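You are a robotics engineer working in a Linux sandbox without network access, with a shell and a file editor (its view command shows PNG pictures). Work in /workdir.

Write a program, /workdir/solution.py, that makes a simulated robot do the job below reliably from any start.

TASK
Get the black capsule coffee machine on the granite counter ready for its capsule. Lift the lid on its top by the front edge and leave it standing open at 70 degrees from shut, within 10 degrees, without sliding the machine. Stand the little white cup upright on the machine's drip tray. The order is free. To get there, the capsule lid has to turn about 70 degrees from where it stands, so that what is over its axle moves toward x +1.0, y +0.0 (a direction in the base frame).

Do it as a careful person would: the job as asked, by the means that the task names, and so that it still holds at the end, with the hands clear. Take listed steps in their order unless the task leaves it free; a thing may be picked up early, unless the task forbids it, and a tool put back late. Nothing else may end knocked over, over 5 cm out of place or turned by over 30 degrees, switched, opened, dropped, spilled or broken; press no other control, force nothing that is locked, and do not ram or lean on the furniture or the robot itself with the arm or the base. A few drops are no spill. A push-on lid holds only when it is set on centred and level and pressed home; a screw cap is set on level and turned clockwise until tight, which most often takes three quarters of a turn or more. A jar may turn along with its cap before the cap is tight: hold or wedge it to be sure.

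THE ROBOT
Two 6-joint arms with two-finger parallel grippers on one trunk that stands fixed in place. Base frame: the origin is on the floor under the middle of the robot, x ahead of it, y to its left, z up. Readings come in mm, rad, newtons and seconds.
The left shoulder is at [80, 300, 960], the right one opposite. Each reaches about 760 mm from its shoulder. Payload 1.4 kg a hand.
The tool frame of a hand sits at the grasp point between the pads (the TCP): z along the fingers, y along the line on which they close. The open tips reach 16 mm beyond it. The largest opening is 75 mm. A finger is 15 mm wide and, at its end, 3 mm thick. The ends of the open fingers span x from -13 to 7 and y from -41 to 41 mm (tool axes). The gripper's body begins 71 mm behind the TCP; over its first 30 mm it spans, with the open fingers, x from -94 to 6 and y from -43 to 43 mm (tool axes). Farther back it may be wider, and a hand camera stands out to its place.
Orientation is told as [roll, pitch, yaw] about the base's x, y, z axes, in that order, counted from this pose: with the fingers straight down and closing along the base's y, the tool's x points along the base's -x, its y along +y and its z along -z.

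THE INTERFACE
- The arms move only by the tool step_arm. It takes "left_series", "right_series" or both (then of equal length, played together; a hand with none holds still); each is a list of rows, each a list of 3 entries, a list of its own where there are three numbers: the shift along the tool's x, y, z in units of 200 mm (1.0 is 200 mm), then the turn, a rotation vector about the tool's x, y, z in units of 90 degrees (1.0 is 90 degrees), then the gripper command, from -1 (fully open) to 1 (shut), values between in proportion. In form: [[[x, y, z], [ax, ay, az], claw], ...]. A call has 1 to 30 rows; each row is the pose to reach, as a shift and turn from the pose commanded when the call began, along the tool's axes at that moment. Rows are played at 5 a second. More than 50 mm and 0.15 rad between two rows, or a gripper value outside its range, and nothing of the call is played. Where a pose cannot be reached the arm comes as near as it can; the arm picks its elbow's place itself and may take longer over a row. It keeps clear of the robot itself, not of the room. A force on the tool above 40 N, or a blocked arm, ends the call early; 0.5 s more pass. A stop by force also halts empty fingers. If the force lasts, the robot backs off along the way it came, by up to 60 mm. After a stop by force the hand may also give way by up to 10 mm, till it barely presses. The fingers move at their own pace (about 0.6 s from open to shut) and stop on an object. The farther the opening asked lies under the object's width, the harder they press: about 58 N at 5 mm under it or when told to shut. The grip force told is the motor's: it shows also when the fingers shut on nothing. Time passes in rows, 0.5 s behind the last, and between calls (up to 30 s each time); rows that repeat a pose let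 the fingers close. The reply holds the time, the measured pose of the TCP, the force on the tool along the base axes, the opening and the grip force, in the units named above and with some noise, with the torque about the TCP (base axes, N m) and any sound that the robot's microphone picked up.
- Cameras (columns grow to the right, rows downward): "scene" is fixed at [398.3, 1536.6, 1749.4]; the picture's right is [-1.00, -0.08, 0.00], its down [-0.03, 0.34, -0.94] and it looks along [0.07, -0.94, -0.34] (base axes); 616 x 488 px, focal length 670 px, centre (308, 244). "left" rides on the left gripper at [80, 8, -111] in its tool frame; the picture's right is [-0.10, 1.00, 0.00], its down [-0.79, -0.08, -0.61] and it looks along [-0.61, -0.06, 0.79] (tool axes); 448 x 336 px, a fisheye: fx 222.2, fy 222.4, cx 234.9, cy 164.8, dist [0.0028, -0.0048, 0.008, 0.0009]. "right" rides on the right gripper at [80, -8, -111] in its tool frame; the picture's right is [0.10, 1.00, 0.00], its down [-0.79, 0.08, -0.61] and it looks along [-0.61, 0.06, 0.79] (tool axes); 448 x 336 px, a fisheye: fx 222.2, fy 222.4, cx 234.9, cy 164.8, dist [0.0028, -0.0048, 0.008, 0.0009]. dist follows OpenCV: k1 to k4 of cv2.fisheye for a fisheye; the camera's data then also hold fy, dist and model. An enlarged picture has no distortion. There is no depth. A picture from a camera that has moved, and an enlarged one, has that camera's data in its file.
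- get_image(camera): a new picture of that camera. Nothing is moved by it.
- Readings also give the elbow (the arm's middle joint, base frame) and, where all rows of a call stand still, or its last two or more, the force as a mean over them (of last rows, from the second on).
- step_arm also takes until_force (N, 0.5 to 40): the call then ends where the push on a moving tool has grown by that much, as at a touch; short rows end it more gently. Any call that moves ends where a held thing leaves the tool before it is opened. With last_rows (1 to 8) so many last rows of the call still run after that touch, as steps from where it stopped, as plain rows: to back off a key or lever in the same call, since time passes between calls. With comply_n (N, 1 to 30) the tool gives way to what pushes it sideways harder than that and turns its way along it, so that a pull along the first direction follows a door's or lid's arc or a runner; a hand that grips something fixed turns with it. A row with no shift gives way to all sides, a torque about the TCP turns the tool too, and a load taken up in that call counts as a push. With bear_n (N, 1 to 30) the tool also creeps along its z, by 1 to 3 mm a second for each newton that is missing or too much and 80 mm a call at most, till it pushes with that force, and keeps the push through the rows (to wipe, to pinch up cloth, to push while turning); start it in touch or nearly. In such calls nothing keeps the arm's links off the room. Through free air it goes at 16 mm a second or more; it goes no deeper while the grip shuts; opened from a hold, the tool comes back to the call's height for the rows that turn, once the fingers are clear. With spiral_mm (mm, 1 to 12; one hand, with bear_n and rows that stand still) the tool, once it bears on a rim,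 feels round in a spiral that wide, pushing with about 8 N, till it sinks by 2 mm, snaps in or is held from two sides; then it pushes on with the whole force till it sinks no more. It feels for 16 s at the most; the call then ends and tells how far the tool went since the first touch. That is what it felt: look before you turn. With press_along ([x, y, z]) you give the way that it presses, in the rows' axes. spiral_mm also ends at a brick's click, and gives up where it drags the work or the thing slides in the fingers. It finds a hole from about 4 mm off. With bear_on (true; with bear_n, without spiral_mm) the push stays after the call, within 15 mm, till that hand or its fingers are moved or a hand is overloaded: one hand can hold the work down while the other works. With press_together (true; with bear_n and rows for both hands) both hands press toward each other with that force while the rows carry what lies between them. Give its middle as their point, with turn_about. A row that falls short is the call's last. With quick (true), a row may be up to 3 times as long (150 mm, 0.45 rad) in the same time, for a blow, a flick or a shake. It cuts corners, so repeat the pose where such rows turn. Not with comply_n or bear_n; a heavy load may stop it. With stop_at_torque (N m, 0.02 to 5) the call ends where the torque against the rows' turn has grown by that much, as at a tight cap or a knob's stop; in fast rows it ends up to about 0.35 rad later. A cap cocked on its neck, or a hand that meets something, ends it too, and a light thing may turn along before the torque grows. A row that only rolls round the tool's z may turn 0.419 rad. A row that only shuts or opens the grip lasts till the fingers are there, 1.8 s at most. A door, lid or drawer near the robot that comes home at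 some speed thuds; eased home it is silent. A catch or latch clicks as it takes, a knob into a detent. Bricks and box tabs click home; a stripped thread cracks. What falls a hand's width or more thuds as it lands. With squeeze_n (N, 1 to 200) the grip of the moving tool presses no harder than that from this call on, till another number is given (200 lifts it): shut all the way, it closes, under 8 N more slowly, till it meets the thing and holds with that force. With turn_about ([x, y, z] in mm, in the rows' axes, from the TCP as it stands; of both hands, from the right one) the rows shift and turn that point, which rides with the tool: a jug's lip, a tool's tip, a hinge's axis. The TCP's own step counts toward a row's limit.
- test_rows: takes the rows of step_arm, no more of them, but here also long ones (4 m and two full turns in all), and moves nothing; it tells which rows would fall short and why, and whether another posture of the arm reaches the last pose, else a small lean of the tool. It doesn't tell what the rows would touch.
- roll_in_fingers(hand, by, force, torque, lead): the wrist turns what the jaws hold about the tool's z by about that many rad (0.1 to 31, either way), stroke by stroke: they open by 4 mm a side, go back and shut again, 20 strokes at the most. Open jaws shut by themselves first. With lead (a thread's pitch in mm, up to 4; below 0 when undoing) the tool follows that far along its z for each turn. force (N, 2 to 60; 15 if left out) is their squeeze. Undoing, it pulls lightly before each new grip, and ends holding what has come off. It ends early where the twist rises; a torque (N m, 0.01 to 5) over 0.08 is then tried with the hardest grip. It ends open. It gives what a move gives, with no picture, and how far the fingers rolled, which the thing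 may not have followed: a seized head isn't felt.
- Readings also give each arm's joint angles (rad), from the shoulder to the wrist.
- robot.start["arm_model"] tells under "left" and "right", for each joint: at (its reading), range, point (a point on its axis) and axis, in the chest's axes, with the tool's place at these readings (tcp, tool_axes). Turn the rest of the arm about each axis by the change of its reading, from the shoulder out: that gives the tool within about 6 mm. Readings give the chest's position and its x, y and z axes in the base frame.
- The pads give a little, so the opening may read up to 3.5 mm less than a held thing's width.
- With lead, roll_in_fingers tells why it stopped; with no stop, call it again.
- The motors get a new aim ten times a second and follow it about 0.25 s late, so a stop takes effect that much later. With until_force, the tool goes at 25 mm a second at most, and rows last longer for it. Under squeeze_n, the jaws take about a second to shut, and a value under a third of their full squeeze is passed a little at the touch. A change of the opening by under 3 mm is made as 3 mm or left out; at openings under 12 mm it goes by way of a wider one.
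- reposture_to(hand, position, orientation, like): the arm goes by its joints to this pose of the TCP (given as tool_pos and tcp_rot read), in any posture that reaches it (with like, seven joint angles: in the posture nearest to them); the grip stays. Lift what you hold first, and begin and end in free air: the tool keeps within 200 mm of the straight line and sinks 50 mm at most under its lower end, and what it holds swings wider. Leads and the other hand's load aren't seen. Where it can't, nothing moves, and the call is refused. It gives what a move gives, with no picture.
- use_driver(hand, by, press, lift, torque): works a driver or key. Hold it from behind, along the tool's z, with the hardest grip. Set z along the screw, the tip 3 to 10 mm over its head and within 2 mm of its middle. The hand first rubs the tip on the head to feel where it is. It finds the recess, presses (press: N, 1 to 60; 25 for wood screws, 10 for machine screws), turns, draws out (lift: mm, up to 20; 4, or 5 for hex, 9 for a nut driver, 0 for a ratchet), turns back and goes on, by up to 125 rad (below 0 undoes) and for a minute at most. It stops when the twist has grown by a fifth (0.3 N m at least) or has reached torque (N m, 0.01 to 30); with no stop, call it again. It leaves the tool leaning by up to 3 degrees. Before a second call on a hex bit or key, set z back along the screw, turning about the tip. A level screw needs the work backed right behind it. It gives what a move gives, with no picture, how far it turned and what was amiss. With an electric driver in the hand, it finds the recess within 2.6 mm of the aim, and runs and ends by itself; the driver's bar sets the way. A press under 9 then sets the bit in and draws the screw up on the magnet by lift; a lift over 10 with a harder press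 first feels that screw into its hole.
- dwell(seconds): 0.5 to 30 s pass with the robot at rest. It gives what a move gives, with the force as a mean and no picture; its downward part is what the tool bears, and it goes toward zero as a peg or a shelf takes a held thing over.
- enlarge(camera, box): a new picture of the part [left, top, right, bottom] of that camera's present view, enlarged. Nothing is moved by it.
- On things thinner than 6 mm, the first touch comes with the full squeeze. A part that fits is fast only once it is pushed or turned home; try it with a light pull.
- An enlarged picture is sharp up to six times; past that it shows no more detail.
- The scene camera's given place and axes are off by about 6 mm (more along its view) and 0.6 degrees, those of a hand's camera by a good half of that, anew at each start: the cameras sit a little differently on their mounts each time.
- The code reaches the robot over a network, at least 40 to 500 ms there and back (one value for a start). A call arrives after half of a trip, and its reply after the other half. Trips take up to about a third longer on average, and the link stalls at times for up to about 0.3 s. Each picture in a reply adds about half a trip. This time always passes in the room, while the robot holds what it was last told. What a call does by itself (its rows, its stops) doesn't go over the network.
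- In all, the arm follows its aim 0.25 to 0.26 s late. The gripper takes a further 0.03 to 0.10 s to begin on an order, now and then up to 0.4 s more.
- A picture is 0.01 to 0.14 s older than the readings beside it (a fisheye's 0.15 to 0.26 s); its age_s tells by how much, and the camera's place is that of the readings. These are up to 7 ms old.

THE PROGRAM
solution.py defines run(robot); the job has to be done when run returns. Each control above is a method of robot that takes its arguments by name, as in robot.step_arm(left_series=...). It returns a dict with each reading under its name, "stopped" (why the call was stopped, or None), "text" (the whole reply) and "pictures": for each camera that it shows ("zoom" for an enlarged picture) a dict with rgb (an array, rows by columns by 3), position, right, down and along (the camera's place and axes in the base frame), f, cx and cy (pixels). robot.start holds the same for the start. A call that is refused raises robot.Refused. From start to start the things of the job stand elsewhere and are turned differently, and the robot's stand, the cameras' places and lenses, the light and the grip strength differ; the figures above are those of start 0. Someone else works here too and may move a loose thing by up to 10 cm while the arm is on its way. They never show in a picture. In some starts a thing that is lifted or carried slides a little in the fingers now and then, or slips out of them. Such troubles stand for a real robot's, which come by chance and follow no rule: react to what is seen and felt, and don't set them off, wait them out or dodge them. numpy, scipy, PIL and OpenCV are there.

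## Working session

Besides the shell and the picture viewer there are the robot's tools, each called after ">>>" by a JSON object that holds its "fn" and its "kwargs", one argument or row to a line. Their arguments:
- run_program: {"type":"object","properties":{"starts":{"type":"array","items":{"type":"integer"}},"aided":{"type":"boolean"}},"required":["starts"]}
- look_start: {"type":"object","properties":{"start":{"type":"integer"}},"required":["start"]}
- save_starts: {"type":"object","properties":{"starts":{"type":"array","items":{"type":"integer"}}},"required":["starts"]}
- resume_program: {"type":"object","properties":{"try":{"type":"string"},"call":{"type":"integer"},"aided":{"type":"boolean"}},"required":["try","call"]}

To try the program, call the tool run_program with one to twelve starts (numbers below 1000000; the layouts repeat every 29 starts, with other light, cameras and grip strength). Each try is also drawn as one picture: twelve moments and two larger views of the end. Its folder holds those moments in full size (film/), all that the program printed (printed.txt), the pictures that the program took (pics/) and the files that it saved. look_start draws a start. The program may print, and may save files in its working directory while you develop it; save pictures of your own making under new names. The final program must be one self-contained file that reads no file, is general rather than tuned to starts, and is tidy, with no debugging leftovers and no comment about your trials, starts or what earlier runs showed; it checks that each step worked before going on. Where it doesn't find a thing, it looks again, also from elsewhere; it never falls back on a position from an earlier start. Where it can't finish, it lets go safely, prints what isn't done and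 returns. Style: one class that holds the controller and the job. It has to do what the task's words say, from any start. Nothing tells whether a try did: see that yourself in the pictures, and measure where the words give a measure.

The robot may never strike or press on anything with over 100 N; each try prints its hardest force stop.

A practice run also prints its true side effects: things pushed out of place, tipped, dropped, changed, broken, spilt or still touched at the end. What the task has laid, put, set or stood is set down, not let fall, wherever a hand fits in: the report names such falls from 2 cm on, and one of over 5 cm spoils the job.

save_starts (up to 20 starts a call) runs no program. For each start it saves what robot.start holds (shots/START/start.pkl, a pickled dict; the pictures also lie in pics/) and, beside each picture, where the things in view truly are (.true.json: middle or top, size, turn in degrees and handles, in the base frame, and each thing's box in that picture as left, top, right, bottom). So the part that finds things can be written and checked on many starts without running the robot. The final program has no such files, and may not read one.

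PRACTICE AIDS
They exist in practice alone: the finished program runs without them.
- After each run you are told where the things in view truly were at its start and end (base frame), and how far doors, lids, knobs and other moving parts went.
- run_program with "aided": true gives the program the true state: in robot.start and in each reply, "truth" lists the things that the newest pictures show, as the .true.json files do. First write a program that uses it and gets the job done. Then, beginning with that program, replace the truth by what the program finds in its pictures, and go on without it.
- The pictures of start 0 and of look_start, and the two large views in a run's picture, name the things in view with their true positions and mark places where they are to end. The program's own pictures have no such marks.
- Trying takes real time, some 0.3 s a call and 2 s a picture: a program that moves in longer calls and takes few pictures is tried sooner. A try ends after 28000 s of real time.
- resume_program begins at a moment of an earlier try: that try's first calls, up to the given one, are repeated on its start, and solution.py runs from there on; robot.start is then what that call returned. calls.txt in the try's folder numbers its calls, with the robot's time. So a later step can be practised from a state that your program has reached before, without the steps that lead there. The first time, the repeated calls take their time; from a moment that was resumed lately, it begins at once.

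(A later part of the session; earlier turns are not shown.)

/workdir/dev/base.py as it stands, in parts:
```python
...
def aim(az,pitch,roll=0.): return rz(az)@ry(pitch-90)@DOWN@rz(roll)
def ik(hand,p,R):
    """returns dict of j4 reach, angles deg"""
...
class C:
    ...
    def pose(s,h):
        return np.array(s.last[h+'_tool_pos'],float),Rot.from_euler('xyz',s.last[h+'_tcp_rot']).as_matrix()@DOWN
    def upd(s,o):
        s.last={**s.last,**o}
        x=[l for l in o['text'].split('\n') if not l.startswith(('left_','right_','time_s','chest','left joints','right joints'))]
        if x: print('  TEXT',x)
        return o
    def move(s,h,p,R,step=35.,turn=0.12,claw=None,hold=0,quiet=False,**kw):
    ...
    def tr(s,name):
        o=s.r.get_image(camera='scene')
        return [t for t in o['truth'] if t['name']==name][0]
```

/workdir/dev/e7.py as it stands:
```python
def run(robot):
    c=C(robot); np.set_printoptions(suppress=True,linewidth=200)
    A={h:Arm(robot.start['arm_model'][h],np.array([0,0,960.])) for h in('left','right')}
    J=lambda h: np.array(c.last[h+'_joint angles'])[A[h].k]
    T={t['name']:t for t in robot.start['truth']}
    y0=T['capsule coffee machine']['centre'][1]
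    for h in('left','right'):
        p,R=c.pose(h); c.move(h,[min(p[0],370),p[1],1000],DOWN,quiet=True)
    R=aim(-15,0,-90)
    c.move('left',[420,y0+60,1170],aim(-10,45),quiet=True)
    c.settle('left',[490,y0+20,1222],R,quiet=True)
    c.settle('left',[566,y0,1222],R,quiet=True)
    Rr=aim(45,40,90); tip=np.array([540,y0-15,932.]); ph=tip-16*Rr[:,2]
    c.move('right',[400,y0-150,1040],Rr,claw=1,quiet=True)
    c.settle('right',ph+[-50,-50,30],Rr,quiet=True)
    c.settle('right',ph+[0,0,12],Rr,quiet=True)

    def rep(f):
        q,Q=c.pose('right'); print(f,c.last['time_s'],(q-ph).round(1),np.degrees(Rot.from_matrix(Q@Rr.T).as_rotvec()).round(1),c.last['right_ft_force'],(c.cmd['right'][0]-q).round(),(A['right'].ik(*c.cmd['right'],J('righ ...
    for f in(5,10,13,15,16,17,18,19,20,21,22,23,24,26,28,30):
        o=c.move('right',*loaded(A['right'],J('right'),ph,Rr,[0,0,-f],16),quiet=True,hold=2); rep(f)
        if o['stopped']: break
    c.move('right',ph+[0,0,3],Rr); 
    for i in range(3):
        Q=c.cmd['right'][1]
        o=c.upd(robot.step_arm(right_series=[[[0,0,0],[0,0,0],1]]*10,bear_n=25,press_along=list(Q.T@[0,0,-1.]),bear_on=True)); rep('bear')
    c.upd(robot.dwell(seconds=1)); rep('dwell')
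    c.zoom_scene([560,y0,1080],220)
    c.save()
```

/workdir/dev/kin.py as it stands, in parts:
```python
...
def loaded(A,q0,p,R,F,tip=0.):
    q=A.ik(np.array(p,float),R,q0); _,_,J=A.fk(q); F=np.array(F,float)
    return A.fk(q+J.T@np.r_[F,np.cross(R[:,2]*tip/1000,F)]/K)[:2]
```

```bash
cd /workdir
cat >> dev/base.py <<'E'
    def both(s,goals,n=1,**kw):
        ser={}
        for h,(p,R) in goals.items():
            p0,R0=s.cmd[h]; d=R0.T@(p-p0); w=Rot.from_matrix(R0.T@R).as_rotvec()
            n=max(n,int(np.ceil(max(np.linalg.norm(d)/35,np.linalg.norm(w)/0.12))))
        for h,(p,R) in goals.items():
            p0,R0=s.cmd[h]; d=R0.T@(p-p0); w=Rot.from_matrix(R0.T@R).as_rotvec()
            ser[h+'_series']=[[list(d*k/n/200),list(w*k/n/(np.pi/2)),s.claw[h]] for k in range(1,n+1)]
        o=s.upd(s.r.step_arm(**ser,**kw))
        for h in goals: s.cmd[h]=s.pose(h) if o['stopped'] else goals[h]
        return o
E
python3 - <<'E'
s=open('/workdir/dev/e6.py').read()
s=s[:s.index("    rec=[]")]+'''
    c.move('right',*loaded(A['right'],J('right'),ph,Rr,[0,0,-11],16),quiet=True)
    c.move('left',*c.cmd['left'],claw=1,hold=6,squeeze_n=58,quiet=True)
    q0,R=c.pose('left'); r0=c.pose('right')[0]
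    for f in range(4,36,3):
        o=c.both({'left':loaded(A['left'],J('left'),q0,R,[f,0,min(f*1.5,11+0.15*f)]),'right':loaded(A['right'],J('right'),ph,Rr,[-min(0.4*f,9),0,-12+min(0.4*f,9)*0.2],16)})
        q,Q=c.pose('left'); T={t['name']:t for t in robot.get_image(camera='scene')['truth']}
        print(f,(q-q0).round(1),(c.pose('right')[0]-r0).round(1),c.last['left_ft_force'],c.last['right_ft_force'],T['capsule lid']['now'],T['capsule coffee machine']['centre'],[round(np.linalg.norm(c.cmd[h][0]-c.pose(h)[0])) for h in c.cmd])
        if np.linalg.norm(q-q0)>14 or o['stopped']: break
    c.move('left',c.pose('left')[0],R,quiet=True)
    c.move('left',*c.cmd['left'],claw=0,hold=4,quiet=True)
    c.move('left',c.pose('left')[0]-90*R[:,2],R,quiet=True)
    print(c.tr('capsule lid')['now'])
'''
open('/workdir/dev/e7.py','w').write(s)
E
cat dev/base.py dev/kin.py dev/e7.py > solution.py
```

```text
(no output)
```

>>> {"fn": "run_program", "kwargs": {
  "starts": [0,2],
  "aided": true
}}

```text
start 0: the program ran to its end; ended at 41 s after 47 calls; force stops 0; side effects: espresso is still touched; picture: runs/013_start0/film.png
truly, at the start (base frame, mm): capsule lid middle [608.0, 100.0, 1139.0], turned to -0.0 degrees (shut 0.0, open 75.0); espresso cup middle [510.0, -213.0, 944.0], turned -179.0 degrees; coffee machine drip tray top [557.0, 100.0, 932.0], turned -90.0 degrees; detergent drawer middle [545.0, -315.0, 795.0], slid to 0.0 (shut 0.0, open 150.0); washer program dial middle [476.0, -492.0, 805.0], turned to -0.0 degrees (shut 0.0, open 310.0); mild roast capsule middle [670.0, -200.0, 928.0], turned 0.0 degrees; washer hot wash button middle [484.0, -602.0, 772.0], slid to -0.0 (shut 0.0, open 2.0); capsule coffee machine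 middle [667.0, 100.0, 1017.0], turned -90.0 degrees; washer fast spin button middle [484.0, -650.0, 772.0], slid to -0.0 (shut 0.0, open 2.0); utensil drawer middle [694.0, 25.0, 784.0], slid to 0.0 (shut 0.0, open 440.0); washer extra rinse button middle [484.0, -698.0, 772.0], slid to -0.0 (shut 0.0, open 2.0); water tank middle [780.0, 100.0, 1012.0], turned -90.0 degrees
truly, at the end (base frame, mm): capsule lid middle [611.0, 101.0, 1139.0], turned to -0.0 degrees (shut 0.0, open 75.0); espresso cup middle [510.0, -213.0, 944.0], turned -179.0 degrees; coffee machine drip tray top [561.0, 101.0, 932.0], turned -90.0 degrees; espresso button middle [545.0, 137.0, 1102.0], slid to -0.0 (shut 0.0, open 2.0); long coffee button middle [545.0, 65.0, 1102.0], slid to -0.0 (shut 0.0, open 2.0); capsule coffee machine middle [670.0, 101.0, 1017.0], turned -90.0 degrees; utensil drawer middle [694.0, 25.0, 784.0], slid to 0.0 (shut 0.0, open 440.0); water tank middle [783.0, 101.0, 1012.0], turned -90.0 degrees; mild roast capsule middle [670.0, -200.0, 928.0], turned 0.0 degrees; coffee machine cord middle [855.0, 21.0, 949.0]; foil drawer middle [694.0, 25.0, 625.0], slid to 0.0 (shut 0.0, open 440.0); juicer speed dial middle [938.0, 98.0, 1020.0], turned to 0.0 degrees (shut 0.0, open 100.0); detergent drawer middle [545.0, -315.0, 795.0], slid to 0.0 (shut 0.0, open 150.0); coffee machine plug middle [872.0, -150.0, 930.0], turned 140.0 degrees
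truly, parts that move: capsule lid turns from 0 (shut) to 75 (open) degrees: -0 at the start, -0 to 0.1 on the way, -0 at the end; detergent drawer slides from 0 (shut) to 150 (open) mm: 0 at the start, 0 to 0 on the way, 0 at the end; washer program dial turns from 0 (shut) to 310 (open) degrees: -0 at the start, -0 to -0 on the way, -0 at the end; washer hot wash button slides from 0 (shut) to 2 (open) mm: -0 at the start, -0 to -0 on the way, -0 at the end; washer fast spin button slides from 0 (shut) to 2 (open) mm: -0 at the start, -0 to -0 on the way, -0 at the end; utensil drawer slides from 0 (shut) to 440 (open) mm: 0 at the start, 0 to 0 on the way, 0 at the end; washer extra rinse button slides from 0 (shut) to 2 (open) mm: -0 at the start, -0 to -0 on the way, -0 at the end; juicer speed dial turns from 0 (shut) to 100 (open) degrees: 0 at the start, 0 to 0 on the way, 0 at the end
4 [0.1 1.2 1.9] [-0.4  0.6 -0.2] [-4.4, 0.8, -6.2] [2.8, 0.7, 8.4] 0.0 [667.0, 100.0, 1017.0] [45, 87]
7 [0.4 1.8 3.1] [-1.3  0.8 -0.7] [-8.2, 1.1, -10.5] [1.4, -0.5, 8.8] 0.1 [667.0, 100.0, 1017.0] [79, 88]
10 [0.7 2.2 3.3] [-3.   1.7 -0.6] [-7.4, -0.9, -7.1] [1.4, -0.6, 7.0] 0.1 [667.0, 100.0, 1017.0] [93, 89]
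13 [0.7 2.3 3.6] [-4.   2.  -0.7] [-4.6, -0.3, -6.6] [2.3, -0.8, 8.1] 0.1 [667.0, 100.0, 1017.0] [95, 90]
16 [0.8 2.7 3.4] [-6.   3.9 -0.4] [-11.9, -0.1, -10.7] [5.7, 0.5, 7.8] 0.1 [667.0, 100.0, 1017.0] [97, 92]
19 [1.1 3.  3.3] [-10.6   6.1  -0.7] [-12.2, -0.1, -9.8] [4.3, -0.5, 8.3] 0.1 [667.0, 100.0, 1017.0] [100, 92]
22 [1.6 3.4 3.2] [-14.6   8.8  -0.5] [-13.6, -0.6, -11.1] [7.2, 1.7, 8.4] 0.1 [667.0, 100.0, 1017.0] [102, 93]
25 [2.2 3.6 3.3] [-15.4   9.2  -0.8] [-15.2, 0.5, -11.1] [4.5, 0.4, 8.3] 0.1 [667.0, 100.0, 1017.0] [105, 92]
28 [2.9 4.2 3.4] [-15.8   9.6  -0.8] [-16.1, -2.0, -11.7] [4.6, 0.2, 8.2] 0.1 [668.0, 100.0, 1017.0] [108, 92]
31 [3.8 4.9 3.3] [-16.2   9.9  -1.2] [-19.3, 0.6, -12.9] [4.0, 0.8, 7.4] 0.1 [669.0, 100.0, 1017.0] [111, 92]
34 [5.2 5.6 3.2] [-16.7  10.3  -0.7] [-15.3, -1.9, -10.8] [4.6, 0.9, 8.6] 0.1 [670.0, 101.0, 1018.0] [114, 92]
-0.0

start 2: the program ran to its end; ended at 33 s after 28 calls; force stops 0; side effects: none; picture: runs/013_start2/film.png
truly, at the start (base frame, mm): capsule lid middle [608.0, 100.0, 1139.0], turned to -0.0 degrees (shut 0.0, open 75.0); espresso cup middle [506.0, -206.0, 944.0], turned -130.0 degrees; coffee machine drip tray top [557.0, 100.0, 932.0], turned -90.0 degrees; detergent drawer middle [545.0, -315.0, 795.0], slid to 0.0 (shut 0.0, open 150.0); washer program dial middle [476.0, -492.0, 805.0], turned to -0.0 degrees (shut 0.0, open 310.0); long coffee button middle [541.0, 64.0, 1102.0], slid to -0.0 (shut 0.0, open 2.0); capsule coffee machine middle [667.0, 100.0, 1017.0], turned -90.0 degrees; washer hot wash button middle [484.0, -602.0, 772.0], slid to -0.0 (shut 0.0, open 2.0); mild roast capsule middle [670.0, -200.0, 928.0], turned 0.0 degrees; washer fast spin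 button middle [484.0, -650.0, 772.0], slid to -0.0 (shut 0.0, open 2.0); utensil drawer middle [694.0, 25.0, 784.0], slid to 0.0 (shut 0.0, open 440.0); water tank middle [780.0, 100.0, 1012.0], turned -90.0 degrees; washer extra rinse button middle [484.0, -698.0, 772.0], slid to -0.0 (shut 0.0, open 2.0)
truly, at the end (base frame, mm): capsule lid middle [608.0, 100.0, 1139.0], turned to -0.0 degrees (shut 0.0, open 75.0); espresso cup middle [506.0, -206.0, 944.0], turned -130.0 degrees; coffee machine drip tray top [557.0, 100.0, 932.0], turned -90.0 degrees; espresso button middle [541.0, 136.0, 1102.0], slid to -0.0 (shut 0.0, open 2.0); capsule coffee machine middle [667.0, 100.0, 1017.0], turned -90.0 degrees; long coffee button middle [541.0, 64.0, 1102.0], slid to -0.0 (shut 0.0, open 2.0); utensil drawer middle [694.0, 25.0, 784.0], slid to 0.0 (shut 0.0, open 440.0); water tank middle [780.0, 100.0, 1012.0], turned -90.0 degrees; mild roast capsule middle [670.0, -200.0, 928.0], turned 0.0 degrees; coffee machine cord middle [854.0, 21.0, 949.0]; foil drawer middle [694.0, 25.0, 625.0], slid to 0.0 (shut 0.0, open 440.0); juicer speed dial middle [938.0, 98.0, 1020.0], turned to 0.0 degrees (shut 0.0, open 100.0); coffee machine plug middle [872.0, -150.0, 930.0], turned 97.0 degrees; detergent drawer middle [545.0, -315.0, 795.0], slid to 0.0 (shut 0.0, open 150.0)
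truly, parts that move: capsule lid turns from 0 (shut) to 75 (open) degrees: -0 at the start, -0 to -0 on the way, -0 at the end; detergent drawer slides from 0 (shut) to 150 (open) mm: 0 at the start, 0 to 0 on the way, 0 at the end; washer program dial turns from 0 (shut) to 310 (open) degrees: -0 at the start, -0 to -0 on the way, -0 at the end; long coffee button slides from 0 (shut) to 2 (open) mm: -0 at the start, -0 to -0 on the way, -0 at the end; washer hot wash button slides from 0 (shut) to 2 (open) mm: -0 at the start, -0 to -0 on the way, -0 at the end; washer fast spin button slides from 0 (shut) to 2 (open) mm: -0 at the start, -0 to -0 on the way, -0 at the end; utensil drawer slides from 0 (shut) to 440 (open) mm: 0 at the start, 0 to 0 on the way, 0 at the end; washer extra rinse button slides from 0 (shut) to 2 (open) mm: -0 at the start, -0 to -0 on the way, -0 at the end
4 [0.1 1.2 2. ] [-1.2  0.  -1. ] [-4.0, -0.6, -4.5] [-0.6, -0.9, 8.1] 0.0 [667.0, 100.0, 1017.0] [44, 94]
7 [-0.2  1.4  3.4] [-1.7  0.3 -0.8] [-4.0, -0.5, -7.9] [3.5, 0.6, 8.1] 0.0 [667.0, 100.0, 1017.0] [78, 95]
  TEXT ['stops so far: 1', 'stopped in row 1 (left hand): the arm was blocked; the commanded pose is now the measured one']
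10 [-0.5  0.2  0.6] [3.2 3.2 9.6] [-0.7, 0.1, 0.1] [-0.4, 0.1, 0.5] -0.0 [667.0, 100.0, 1017.0] [0, 0]
  TEXT ['stops so far: 1']
  TEXT ['stops so far: 1']
  TEXT ['stops so far: 1']
-0.0
```

```bash
cd /workdir
python3 - <<'E'
s=open('/workdir/dev/base.py').read()
s=s.replace("'left joints','right joints'","'left joints','right joints','stops so far'")
open('/workdir/dev/base.py','w').write(s)
s=open('/workdir/dev/e6.py').read()
s=s[:s.index("    R=aim(-15")]+s[s.index("    Rr=aim"):s.index("    rec=[]")]+'''
    def rep(f):
        q,Q=c.pose('right'); print(f,c.last['time_s'],(q-ph).round(1),c.last['right_ft_force'],round(np.linalg.norm(c.cmd['right'][0]-q)),(A['right'].ik(*c.cmd['right'],J('right'))-J('right')).round(3))
    def ramp(fs,**kw):
        p0,R0=c.cmd['right']; rows=[]
        for f in fs:
            p,R=loaded(A['right'],J('right'),ph,Rr,[0,0,-f],16); rows.append([list(R0.T@(p-p0)/200),list(Rot.from_matrix(R0.T@R).as_rotvec()/(np.pi/2)),1])
        o=c.upd(robot.step_arm(right_series=rows,**kw)); c.cmd['right']=c.pose('right') if o['stopped'] else (p,R); return o
    print('small steps')
    c.move('right',*loaded(A['right'],J('right'),ph,Rr,[0,0,-12],16),quiet=True)
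    for i,f in enumerate(np.arange(12.5,30,0.5)):
        o=ramp([f])
        if i%4==0 or o['stopped']: rep(f)
        if o['stopped']: break
    for name,fs,kw in [('one call',np.linspace(1,30,30),{}),('until',np.linspace(1,30,30),dict(until_force=30)),('fast',np.linspace(7,28,4),{})]:
        print(name); c.move('right',ph+[0,0,5],Rr,quiet=True); ramp(fs,**kw); rep(name)
        c.upd(robot.dwell(seconds=2)); rep('dwell')
    c.move('right',ph+[0,0,25],Rr,quiet=True)
'''
open('/workdir/dev/e7.py','w').write(s)
E
cat dev/base.py dev/kin.py dev/e7.py > solution.py
```

```text
(no output)
```

>>> {"fn": "run_program", "kwargs": {
  "starts": [2],
  "aided": true
}}

```text
start 2: the program crashed; ended at 46 s after 28 calls; force stops 0; side effects: espresso is still touched; picture: runs/014_start2/film.png
truly, at the start (base frame, mm): capsule lid middle [608.0, 100.0, 1139.0], turned to -0.0 degrees (shut 0.0, open 75.0); espresso cup middle [506.0, -206.0, 944.0], turned -130.0 degrees; coffee machine drip tray top [557.0, 100.0, 932.0], turned -90.0 degrees; detergent drawer middle [545.0, -315.0, 795.0], slid to 0.0 (shut 0.0, open 150.0); washer program dial middle [476.0, -492.0, 805.0], turned to -0.0 degrees (shut 0.0, open 310.0); long coffee button middle [541.0, 64.0, 1102.0], slid to -0.0 (shut 0.0, open 2.0); capsule coffee machine middle [667.0, 100.0, 1017.0], turned -90.0 degrees; washer hot wash button middle [484.0, -602.0, 772.0], slid to -0.0 (shut 0.0, open 2.0); mild roast capsule middle [670.0, -200.0, 928.0], turned 0.0 degrees; washer fast spin button middle [484.0, -650.0, 772.0], slid to -0.0 (shut 0.0, open 2.0); utensil drawer middle [694.0, 25.0, 784.0], slid to 0.0 (shut 0.0, open 440.0); water tank middle [780.0, 100.0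, 1012.0], turned -90.0 degrees; washer extra rinse button middle [484.0, -698.0, 772.0], slid to -0.0 (shut 0.0, open 2.0)
truly, at the end (base frame, mm): capsule lid middle [608.0, 100.0, 1139.0], turned to -0.0 degrees (shut 0.0, open 75.0); espresso cup middle [506.0, -206.0, 944.0], turned -130.0 degrees; coffee machine drip tray top [557.0, 100.0, 932.0], turned -90.0 degrees; capsule coffee machine middle [667.0, 100.0, 1017.0], turned -90.0 degrees; long coffee button middle [541.0, 64.0, 1102.0], slid to -0.0 (shut 0.0, open 2.0); espresso button middle [541.0, 136.0, 1102.0], slid to -0.0 (shut 0.0, open 2.0); utensil drawer middle [694.0, 25.0, 784.0], slid to 0.0 (shut 0.0, open 440.0); water tank middle [780.0, 100.0, 1012.0], turned -90.0 degrees; mild roast capsule middle [670.0, -200.0, 928.0], turned 0.0 degrees; coffee machine cord middle [854.0, 21.0, 949.0]; foil drawer middle [694.0, 25.0, 625.0], slid to 0.0 (shut 0.0, open 440.0); coffee machine plug middle [872.0, -150.0, 930.0], turned 96.0 degrees; juicer speed dial middle [938.0, 98.0, 1020.0], turned to 0.0 degrees (shut 0.0, open 100.0); detergent drawer middle [545.0, -315.0, 795.0], slid to 0.0 (shut 0.0, open 150.0)
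truly, parts that move: capsule lid turns from 0 (shut) to 75 (open) degrees: -0 at the start, -0 to -0 on the way, -0 at the end; detergent drawer slides from 0 (shut) to 150 (open) mm: 0 at the start, 0 to 0 on the way, 0 at the end; washer program dial turns from 0 (shut) to 310 (open) degrees: -0 at the start, -0 to -0 on the way, -0 at the end; long coffee button slides from 0 (shut) to 2 (open) mm: -0 at the start, -0 to -0 on the way, -0 at the end; washer hot wash button slides from 0 (shut) to 2 (open) mm: -0 at the start, -0 to -0 on the way, -0 at the end; washer fast spin button slides from 0 (shut) to 2 (open) mm: -0 at the start, -0 to -0 on the way, -0 at the end; utensil drawer slides from 0 (shut) to 440 (open) mm: 0 at the start, 0 to 0 on the way, 0 at the end; washer extra rinse button slides from 0 (shut) to 2 (open) mm: -0 at the start, -0 to -0 on the way, -0 at the end
small steps
12.5 16.6 [0.7 0.7 8.4] [1.3, 1.0, 9.6] 95 [ 0.001  0.073  0.042  0.16   0.04  -0.029]
14.5 19.9 [ 0.8 -0.3  7.1] [-4.8, -3.8, 9.7] 107 [ 0.002  0.08   0.051  0.177  0.047 -0.033]
  TEXT ['stopped in row 1 (right hand): the arm was blocked (hand on something outside); the commanded pose is now the measured one']
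15.0 21.2 [ 4.5  4.1 18.1] [-0.6, -0.8, 1.2] 0 [-0.001  0.001  0.     0.001 -0.001  0.001]
one call
  TEXT ['stopped in row 30 (right hand): the arm was blocked (hand on something outside); the commanded pose is now the measured one']
one call 29.2 [ 3.4  2.  17.3] [-6.6, -3.2, -0.3] 0 [-0.002 -0.001 -0.     0.    -0.001 -0.001]
dwell 31.8 [ 0.7 -0.1 12.5] [-6.9, -4.2, -0.5] 6 [-0.002 -0.001  0.002 -0.031 -0.007  0.003]
until
  TEXT ['stopped in row 30 (right hand): the arm was blocked (hand on something outside); the commanded pose is now the measured one']
until 42.0 [ 3.3  1.2 15.6] [-7.7, -4.4, -0.1] 0 [-0.     0.001  0.    -0.001  0.     0.001]
dwell 44.6 [ 1.2 -0.  12.6] [-6.5, -3.8, -0.9] 4 [-0.002  0.001  0.002 -0.022 -0.004  0.003]
fast
Traceback (most recent call last):
  File "solution.py", line 138, in run
    print(name); c.move('right',ph+[0,0,5],Rr,quiet=True); ramp(fs,**kw); rep(name)
                                                           ~~~~^^^^^^^^^
  File "solution.py", line 130, in ramp
    o=c.upd(robot.step_arm(right_series=rows,**kw)); c.cmd['right']=c.pose('right') if o['stopped'] else (p,R); return o
            ~~~~~~~~~~~~~~^^^^^^^^^^^^^^^^^^^^^^^^
Refused: row 1 steps farther than a row can; nothing moved
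```

```bash
cd /workdir
cat >> dev/base.py <<'E'
    def play(s,paths,**kw):
        ser={}
        for h,path in paths.items():
            p0,R0=s.cmd[h]
            ser[h+'_series']=[[list(R0.T@(p-p0)/200),list(Rot.from_matrix(R0.T@R).as_rotvec()/(np.pi/2)),s.claw[h]] for p,R in path]
        o=s.upd(s.r.step_arm(**ser,**kw))
        for h in paths: s.cmd[h]=s.pose(h) if o['stopped'] else paths[h][-1]
        return o
E
python3 - <<'E'
s=open('/workdir/dev/e6.py').read()
s=s[:s.index("    rec=[]")]+'''
    c.move('right',*loaded(A['right'],J('right'),ph,Rr,[0,0,-8],16),quiet=True,hold=4)
    ph=c.pose('right')[0]
    c.move('left',*c.cmd['left'],claw=1,hold=6,squeeze_n=58,quiet=True)
    q0,R=c.pose('left'); r0=c.pose('right')[0]
    for F in (22,28,34,40,46,52):
        prof=list(np.linspace(0,F,13)[1:])+[F]*3+list(np.linspace(F,0,11)[1:])
        o=c.play({'left':[loaded(A['left'],J('left'),q0,R,[0.55*f,0,0.83*f]) for f in prof],'right':[loaded(A['right'],J('right'),ph,Rr,[-0.1*f,0,-8-0.75*f],16) for f in prof]})
        q,Q=c.pose('left'); T={t['name']:t for t in robot.get_image(camera='scene')['truth']}
        print(F,(q-q0).round(1),(c.pose('right')[0]-r0).round(1),c.last['left_ft_force'],c.last['right_ft_force'],c.last['left_width'],T['capsule lid']['now'],T['capsule coffee machine']['centre'])
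        if T['capsule lid']['now']>1 or o['stopped'] or abs(T['capsule coffee machine']['centre'][0]-667)>8: break
    c.move('left',*c.cmd['left'],claw=0,hold=4,quiet=True)
    c.move('left',c.pose('left')[0]-90*R[:,2],R,quiet=True)
    print(c.tr('capsule lid')['now'])
'''
open('/workdir/dev/e7.py','w').write(s)
E
cat dev/base.py dev/kin.py dev/e7.py > solution.py
```

```text
(no output)
```

>>> {"fn": "run_program", "kwargs": {
  "starts": [2],
  "aided": true
}}

```text
start 2: the program ran to its end; ended at 50 s after 29 calls; force stops 1, the hardest at 40 N; side effects: espresso is still touched; picture: runs/015_start2/film.png
truly, at the start (base frame, mm): capsule lid middle [608.0, 100.0, 1139.0], turned to -0.0 degrees (shut 0.0, open 75.0); espresso cup middle [506.0, -206.0, 944.0], turned -130.0 degrees; coffee machine drip tray top [557.0, 100.0, 932.0], turned -90.0 degrees; detergent drawer middle [545.0, -315.0, 795.0], slid to 0.0 (shut 0.0, open 150.0); washer program dial middle [476.0, -492.0, 805.0], turned to -0.0 degrees (shut 0.0, open 310.0); long coffee button middle [541.0, 64.0, 1102.0], slid to -0.0 (shut 0.0, open 2.0); capsule coffee machine middle [667.0, 100.0, 1017.0], turned -90.0 degrees; washer hot wash button middle [484.0, -602.0, 772.0], slid to -0.0 (shut 0.0, open 2.0); mild roast capsule middle [670.0, -200.0, 928.0], turned 0.0 degrees; washer fast spin button middle [484.0, -650.0, 772.0], slid to -0.0 (shut 0.0, open 2.0); utensil drawer middle [694.0, 25.0, 784.0], slid to 0.0 (shut 0.0, open 440.0); water tank middle [780.0, 100.0, 1012.0], turned -90.0 degrees; washer extra rinse button middle [484.0, -698.0, 772.0], slid to -0.0 (shut 0.0, open 2.0)
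truly, at the end (base frame, mm): capsule lid middle [605.0, 101.0, 1139.0], turned to -0.0 degrees (shut 0.0, open 75.0); espresso cup middle [506.0, -206.0, 944.0], turned -130.0 degrees; coffee machine drip tray top [554.0, 101.0, 932.0], turned -90.0 degrees; capsule coffee machine middle [664.0, 101.0, 1017.0], turned -90.0 degrees; espresso button middle [538.0, 137.0, 1102.0], slid to -0.0 (shut 0.0, open 2.0); long coffee button middle [538.0, 65.0, 1102.0], slid to -0.0 (shut 0.0, open 2.0); utensil drawer middle [694.0, 25.0, 784.0], slid to 0.0 (shut 0.0, open 440.0); water tank middle [777.0, 101.0, 1012.0], turned -90.0 degrees; mild roast capsule middle [670.0, -200.0, 928.0], turned 0.0 degrees; coffee machine cord middle [854.0, 22.0, 948.0]; foil drawer middle [694.0, 25.0, 625.0], slid to 0.0 (shut 0.0, open 440.0); juicer speed dial middle [938.0, 98.0, 1020.0], turned to 0.0 degrees (shut 0.0, open 100.0); coffee machine plug middle [872.0, -150.0, 930.0], turned 93.0 degrees; detergent drawer middle [545.0, -315.0, 795.0], slid to 0.0 (shut 0.0, open 150.0)
truly, parts that move: capsule lid turns from 0 (shut) to 75 (open) degrees: -0 at the start, -0 to -0 on the way, -0 at the end; detergent drawer slides from 0 (shut) to 150 (open) mm: 0 at the start, 0 to 0 on the way, 0 at the end; washer program dial turns from 0 (shut) to 310 (open) degrees: -0 at the start, -0 to -0 on the way, -0 at the end; long coffee button slides from 0 (shut) to 2 (open) mm: -0 at the start, -0 to -0 on the way, -0 at the end; washer hot wash button slides from 0 (shut) to 2 (open) mm: -0 at the start, -0 to -0 on the way, -0 at the end; washer fast spin button slides from 0 (shut) to 2 (open) mm: -0 at the start, -0 to -0 on the way, -0 at the end; utensil drawer slides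 from 0 (shut) to 440 (open) mm: 0 at the start, 0 to 0 on the way, 0 at the end; washer extra rinse button slides from 0 (shut) to 2 (open) mm: -0 at the start, -0 to -0 on the way, -0 at the end
22 [ 0.  -0.7  0.1] [-1.3 -0.6  0.3] [1.2, 0.0, 2.2] [-2.6, -1.9, 2.1] 12.4 0.0 [667.0, 100.0, 1017.0]
28 [-0.1 -1.2  0.2] [-1.8 -0.7 -0.2] [0.9, 0.1, 2.4] [-6.7, -5.6, 3.5] 12.4 0.0 [667.0, 100.0, 1017.0]
34 [-0.2 -1.1  0.2] [-1.3 -2.5  0.3] [1.9, -0.5, 4.1] [-0.1, -0.5, 4.6] 12.4 0.0 [667.0, 100.0, 1017.0]
  TEXT ['stopped in row 15 (left hand): the force on the tool passed its limit at 40 N (the readings are from after the stop); the commanded pose is now the measured one']
40 [-2.8  1.6  0.9] [0.2 3.4 0.7] [-10.5, 3.3, -4.7] [-6.3, -4.6, 0.3] 12.4 0.0 [664.0, 101.0, 1017.0]
-0.0
```

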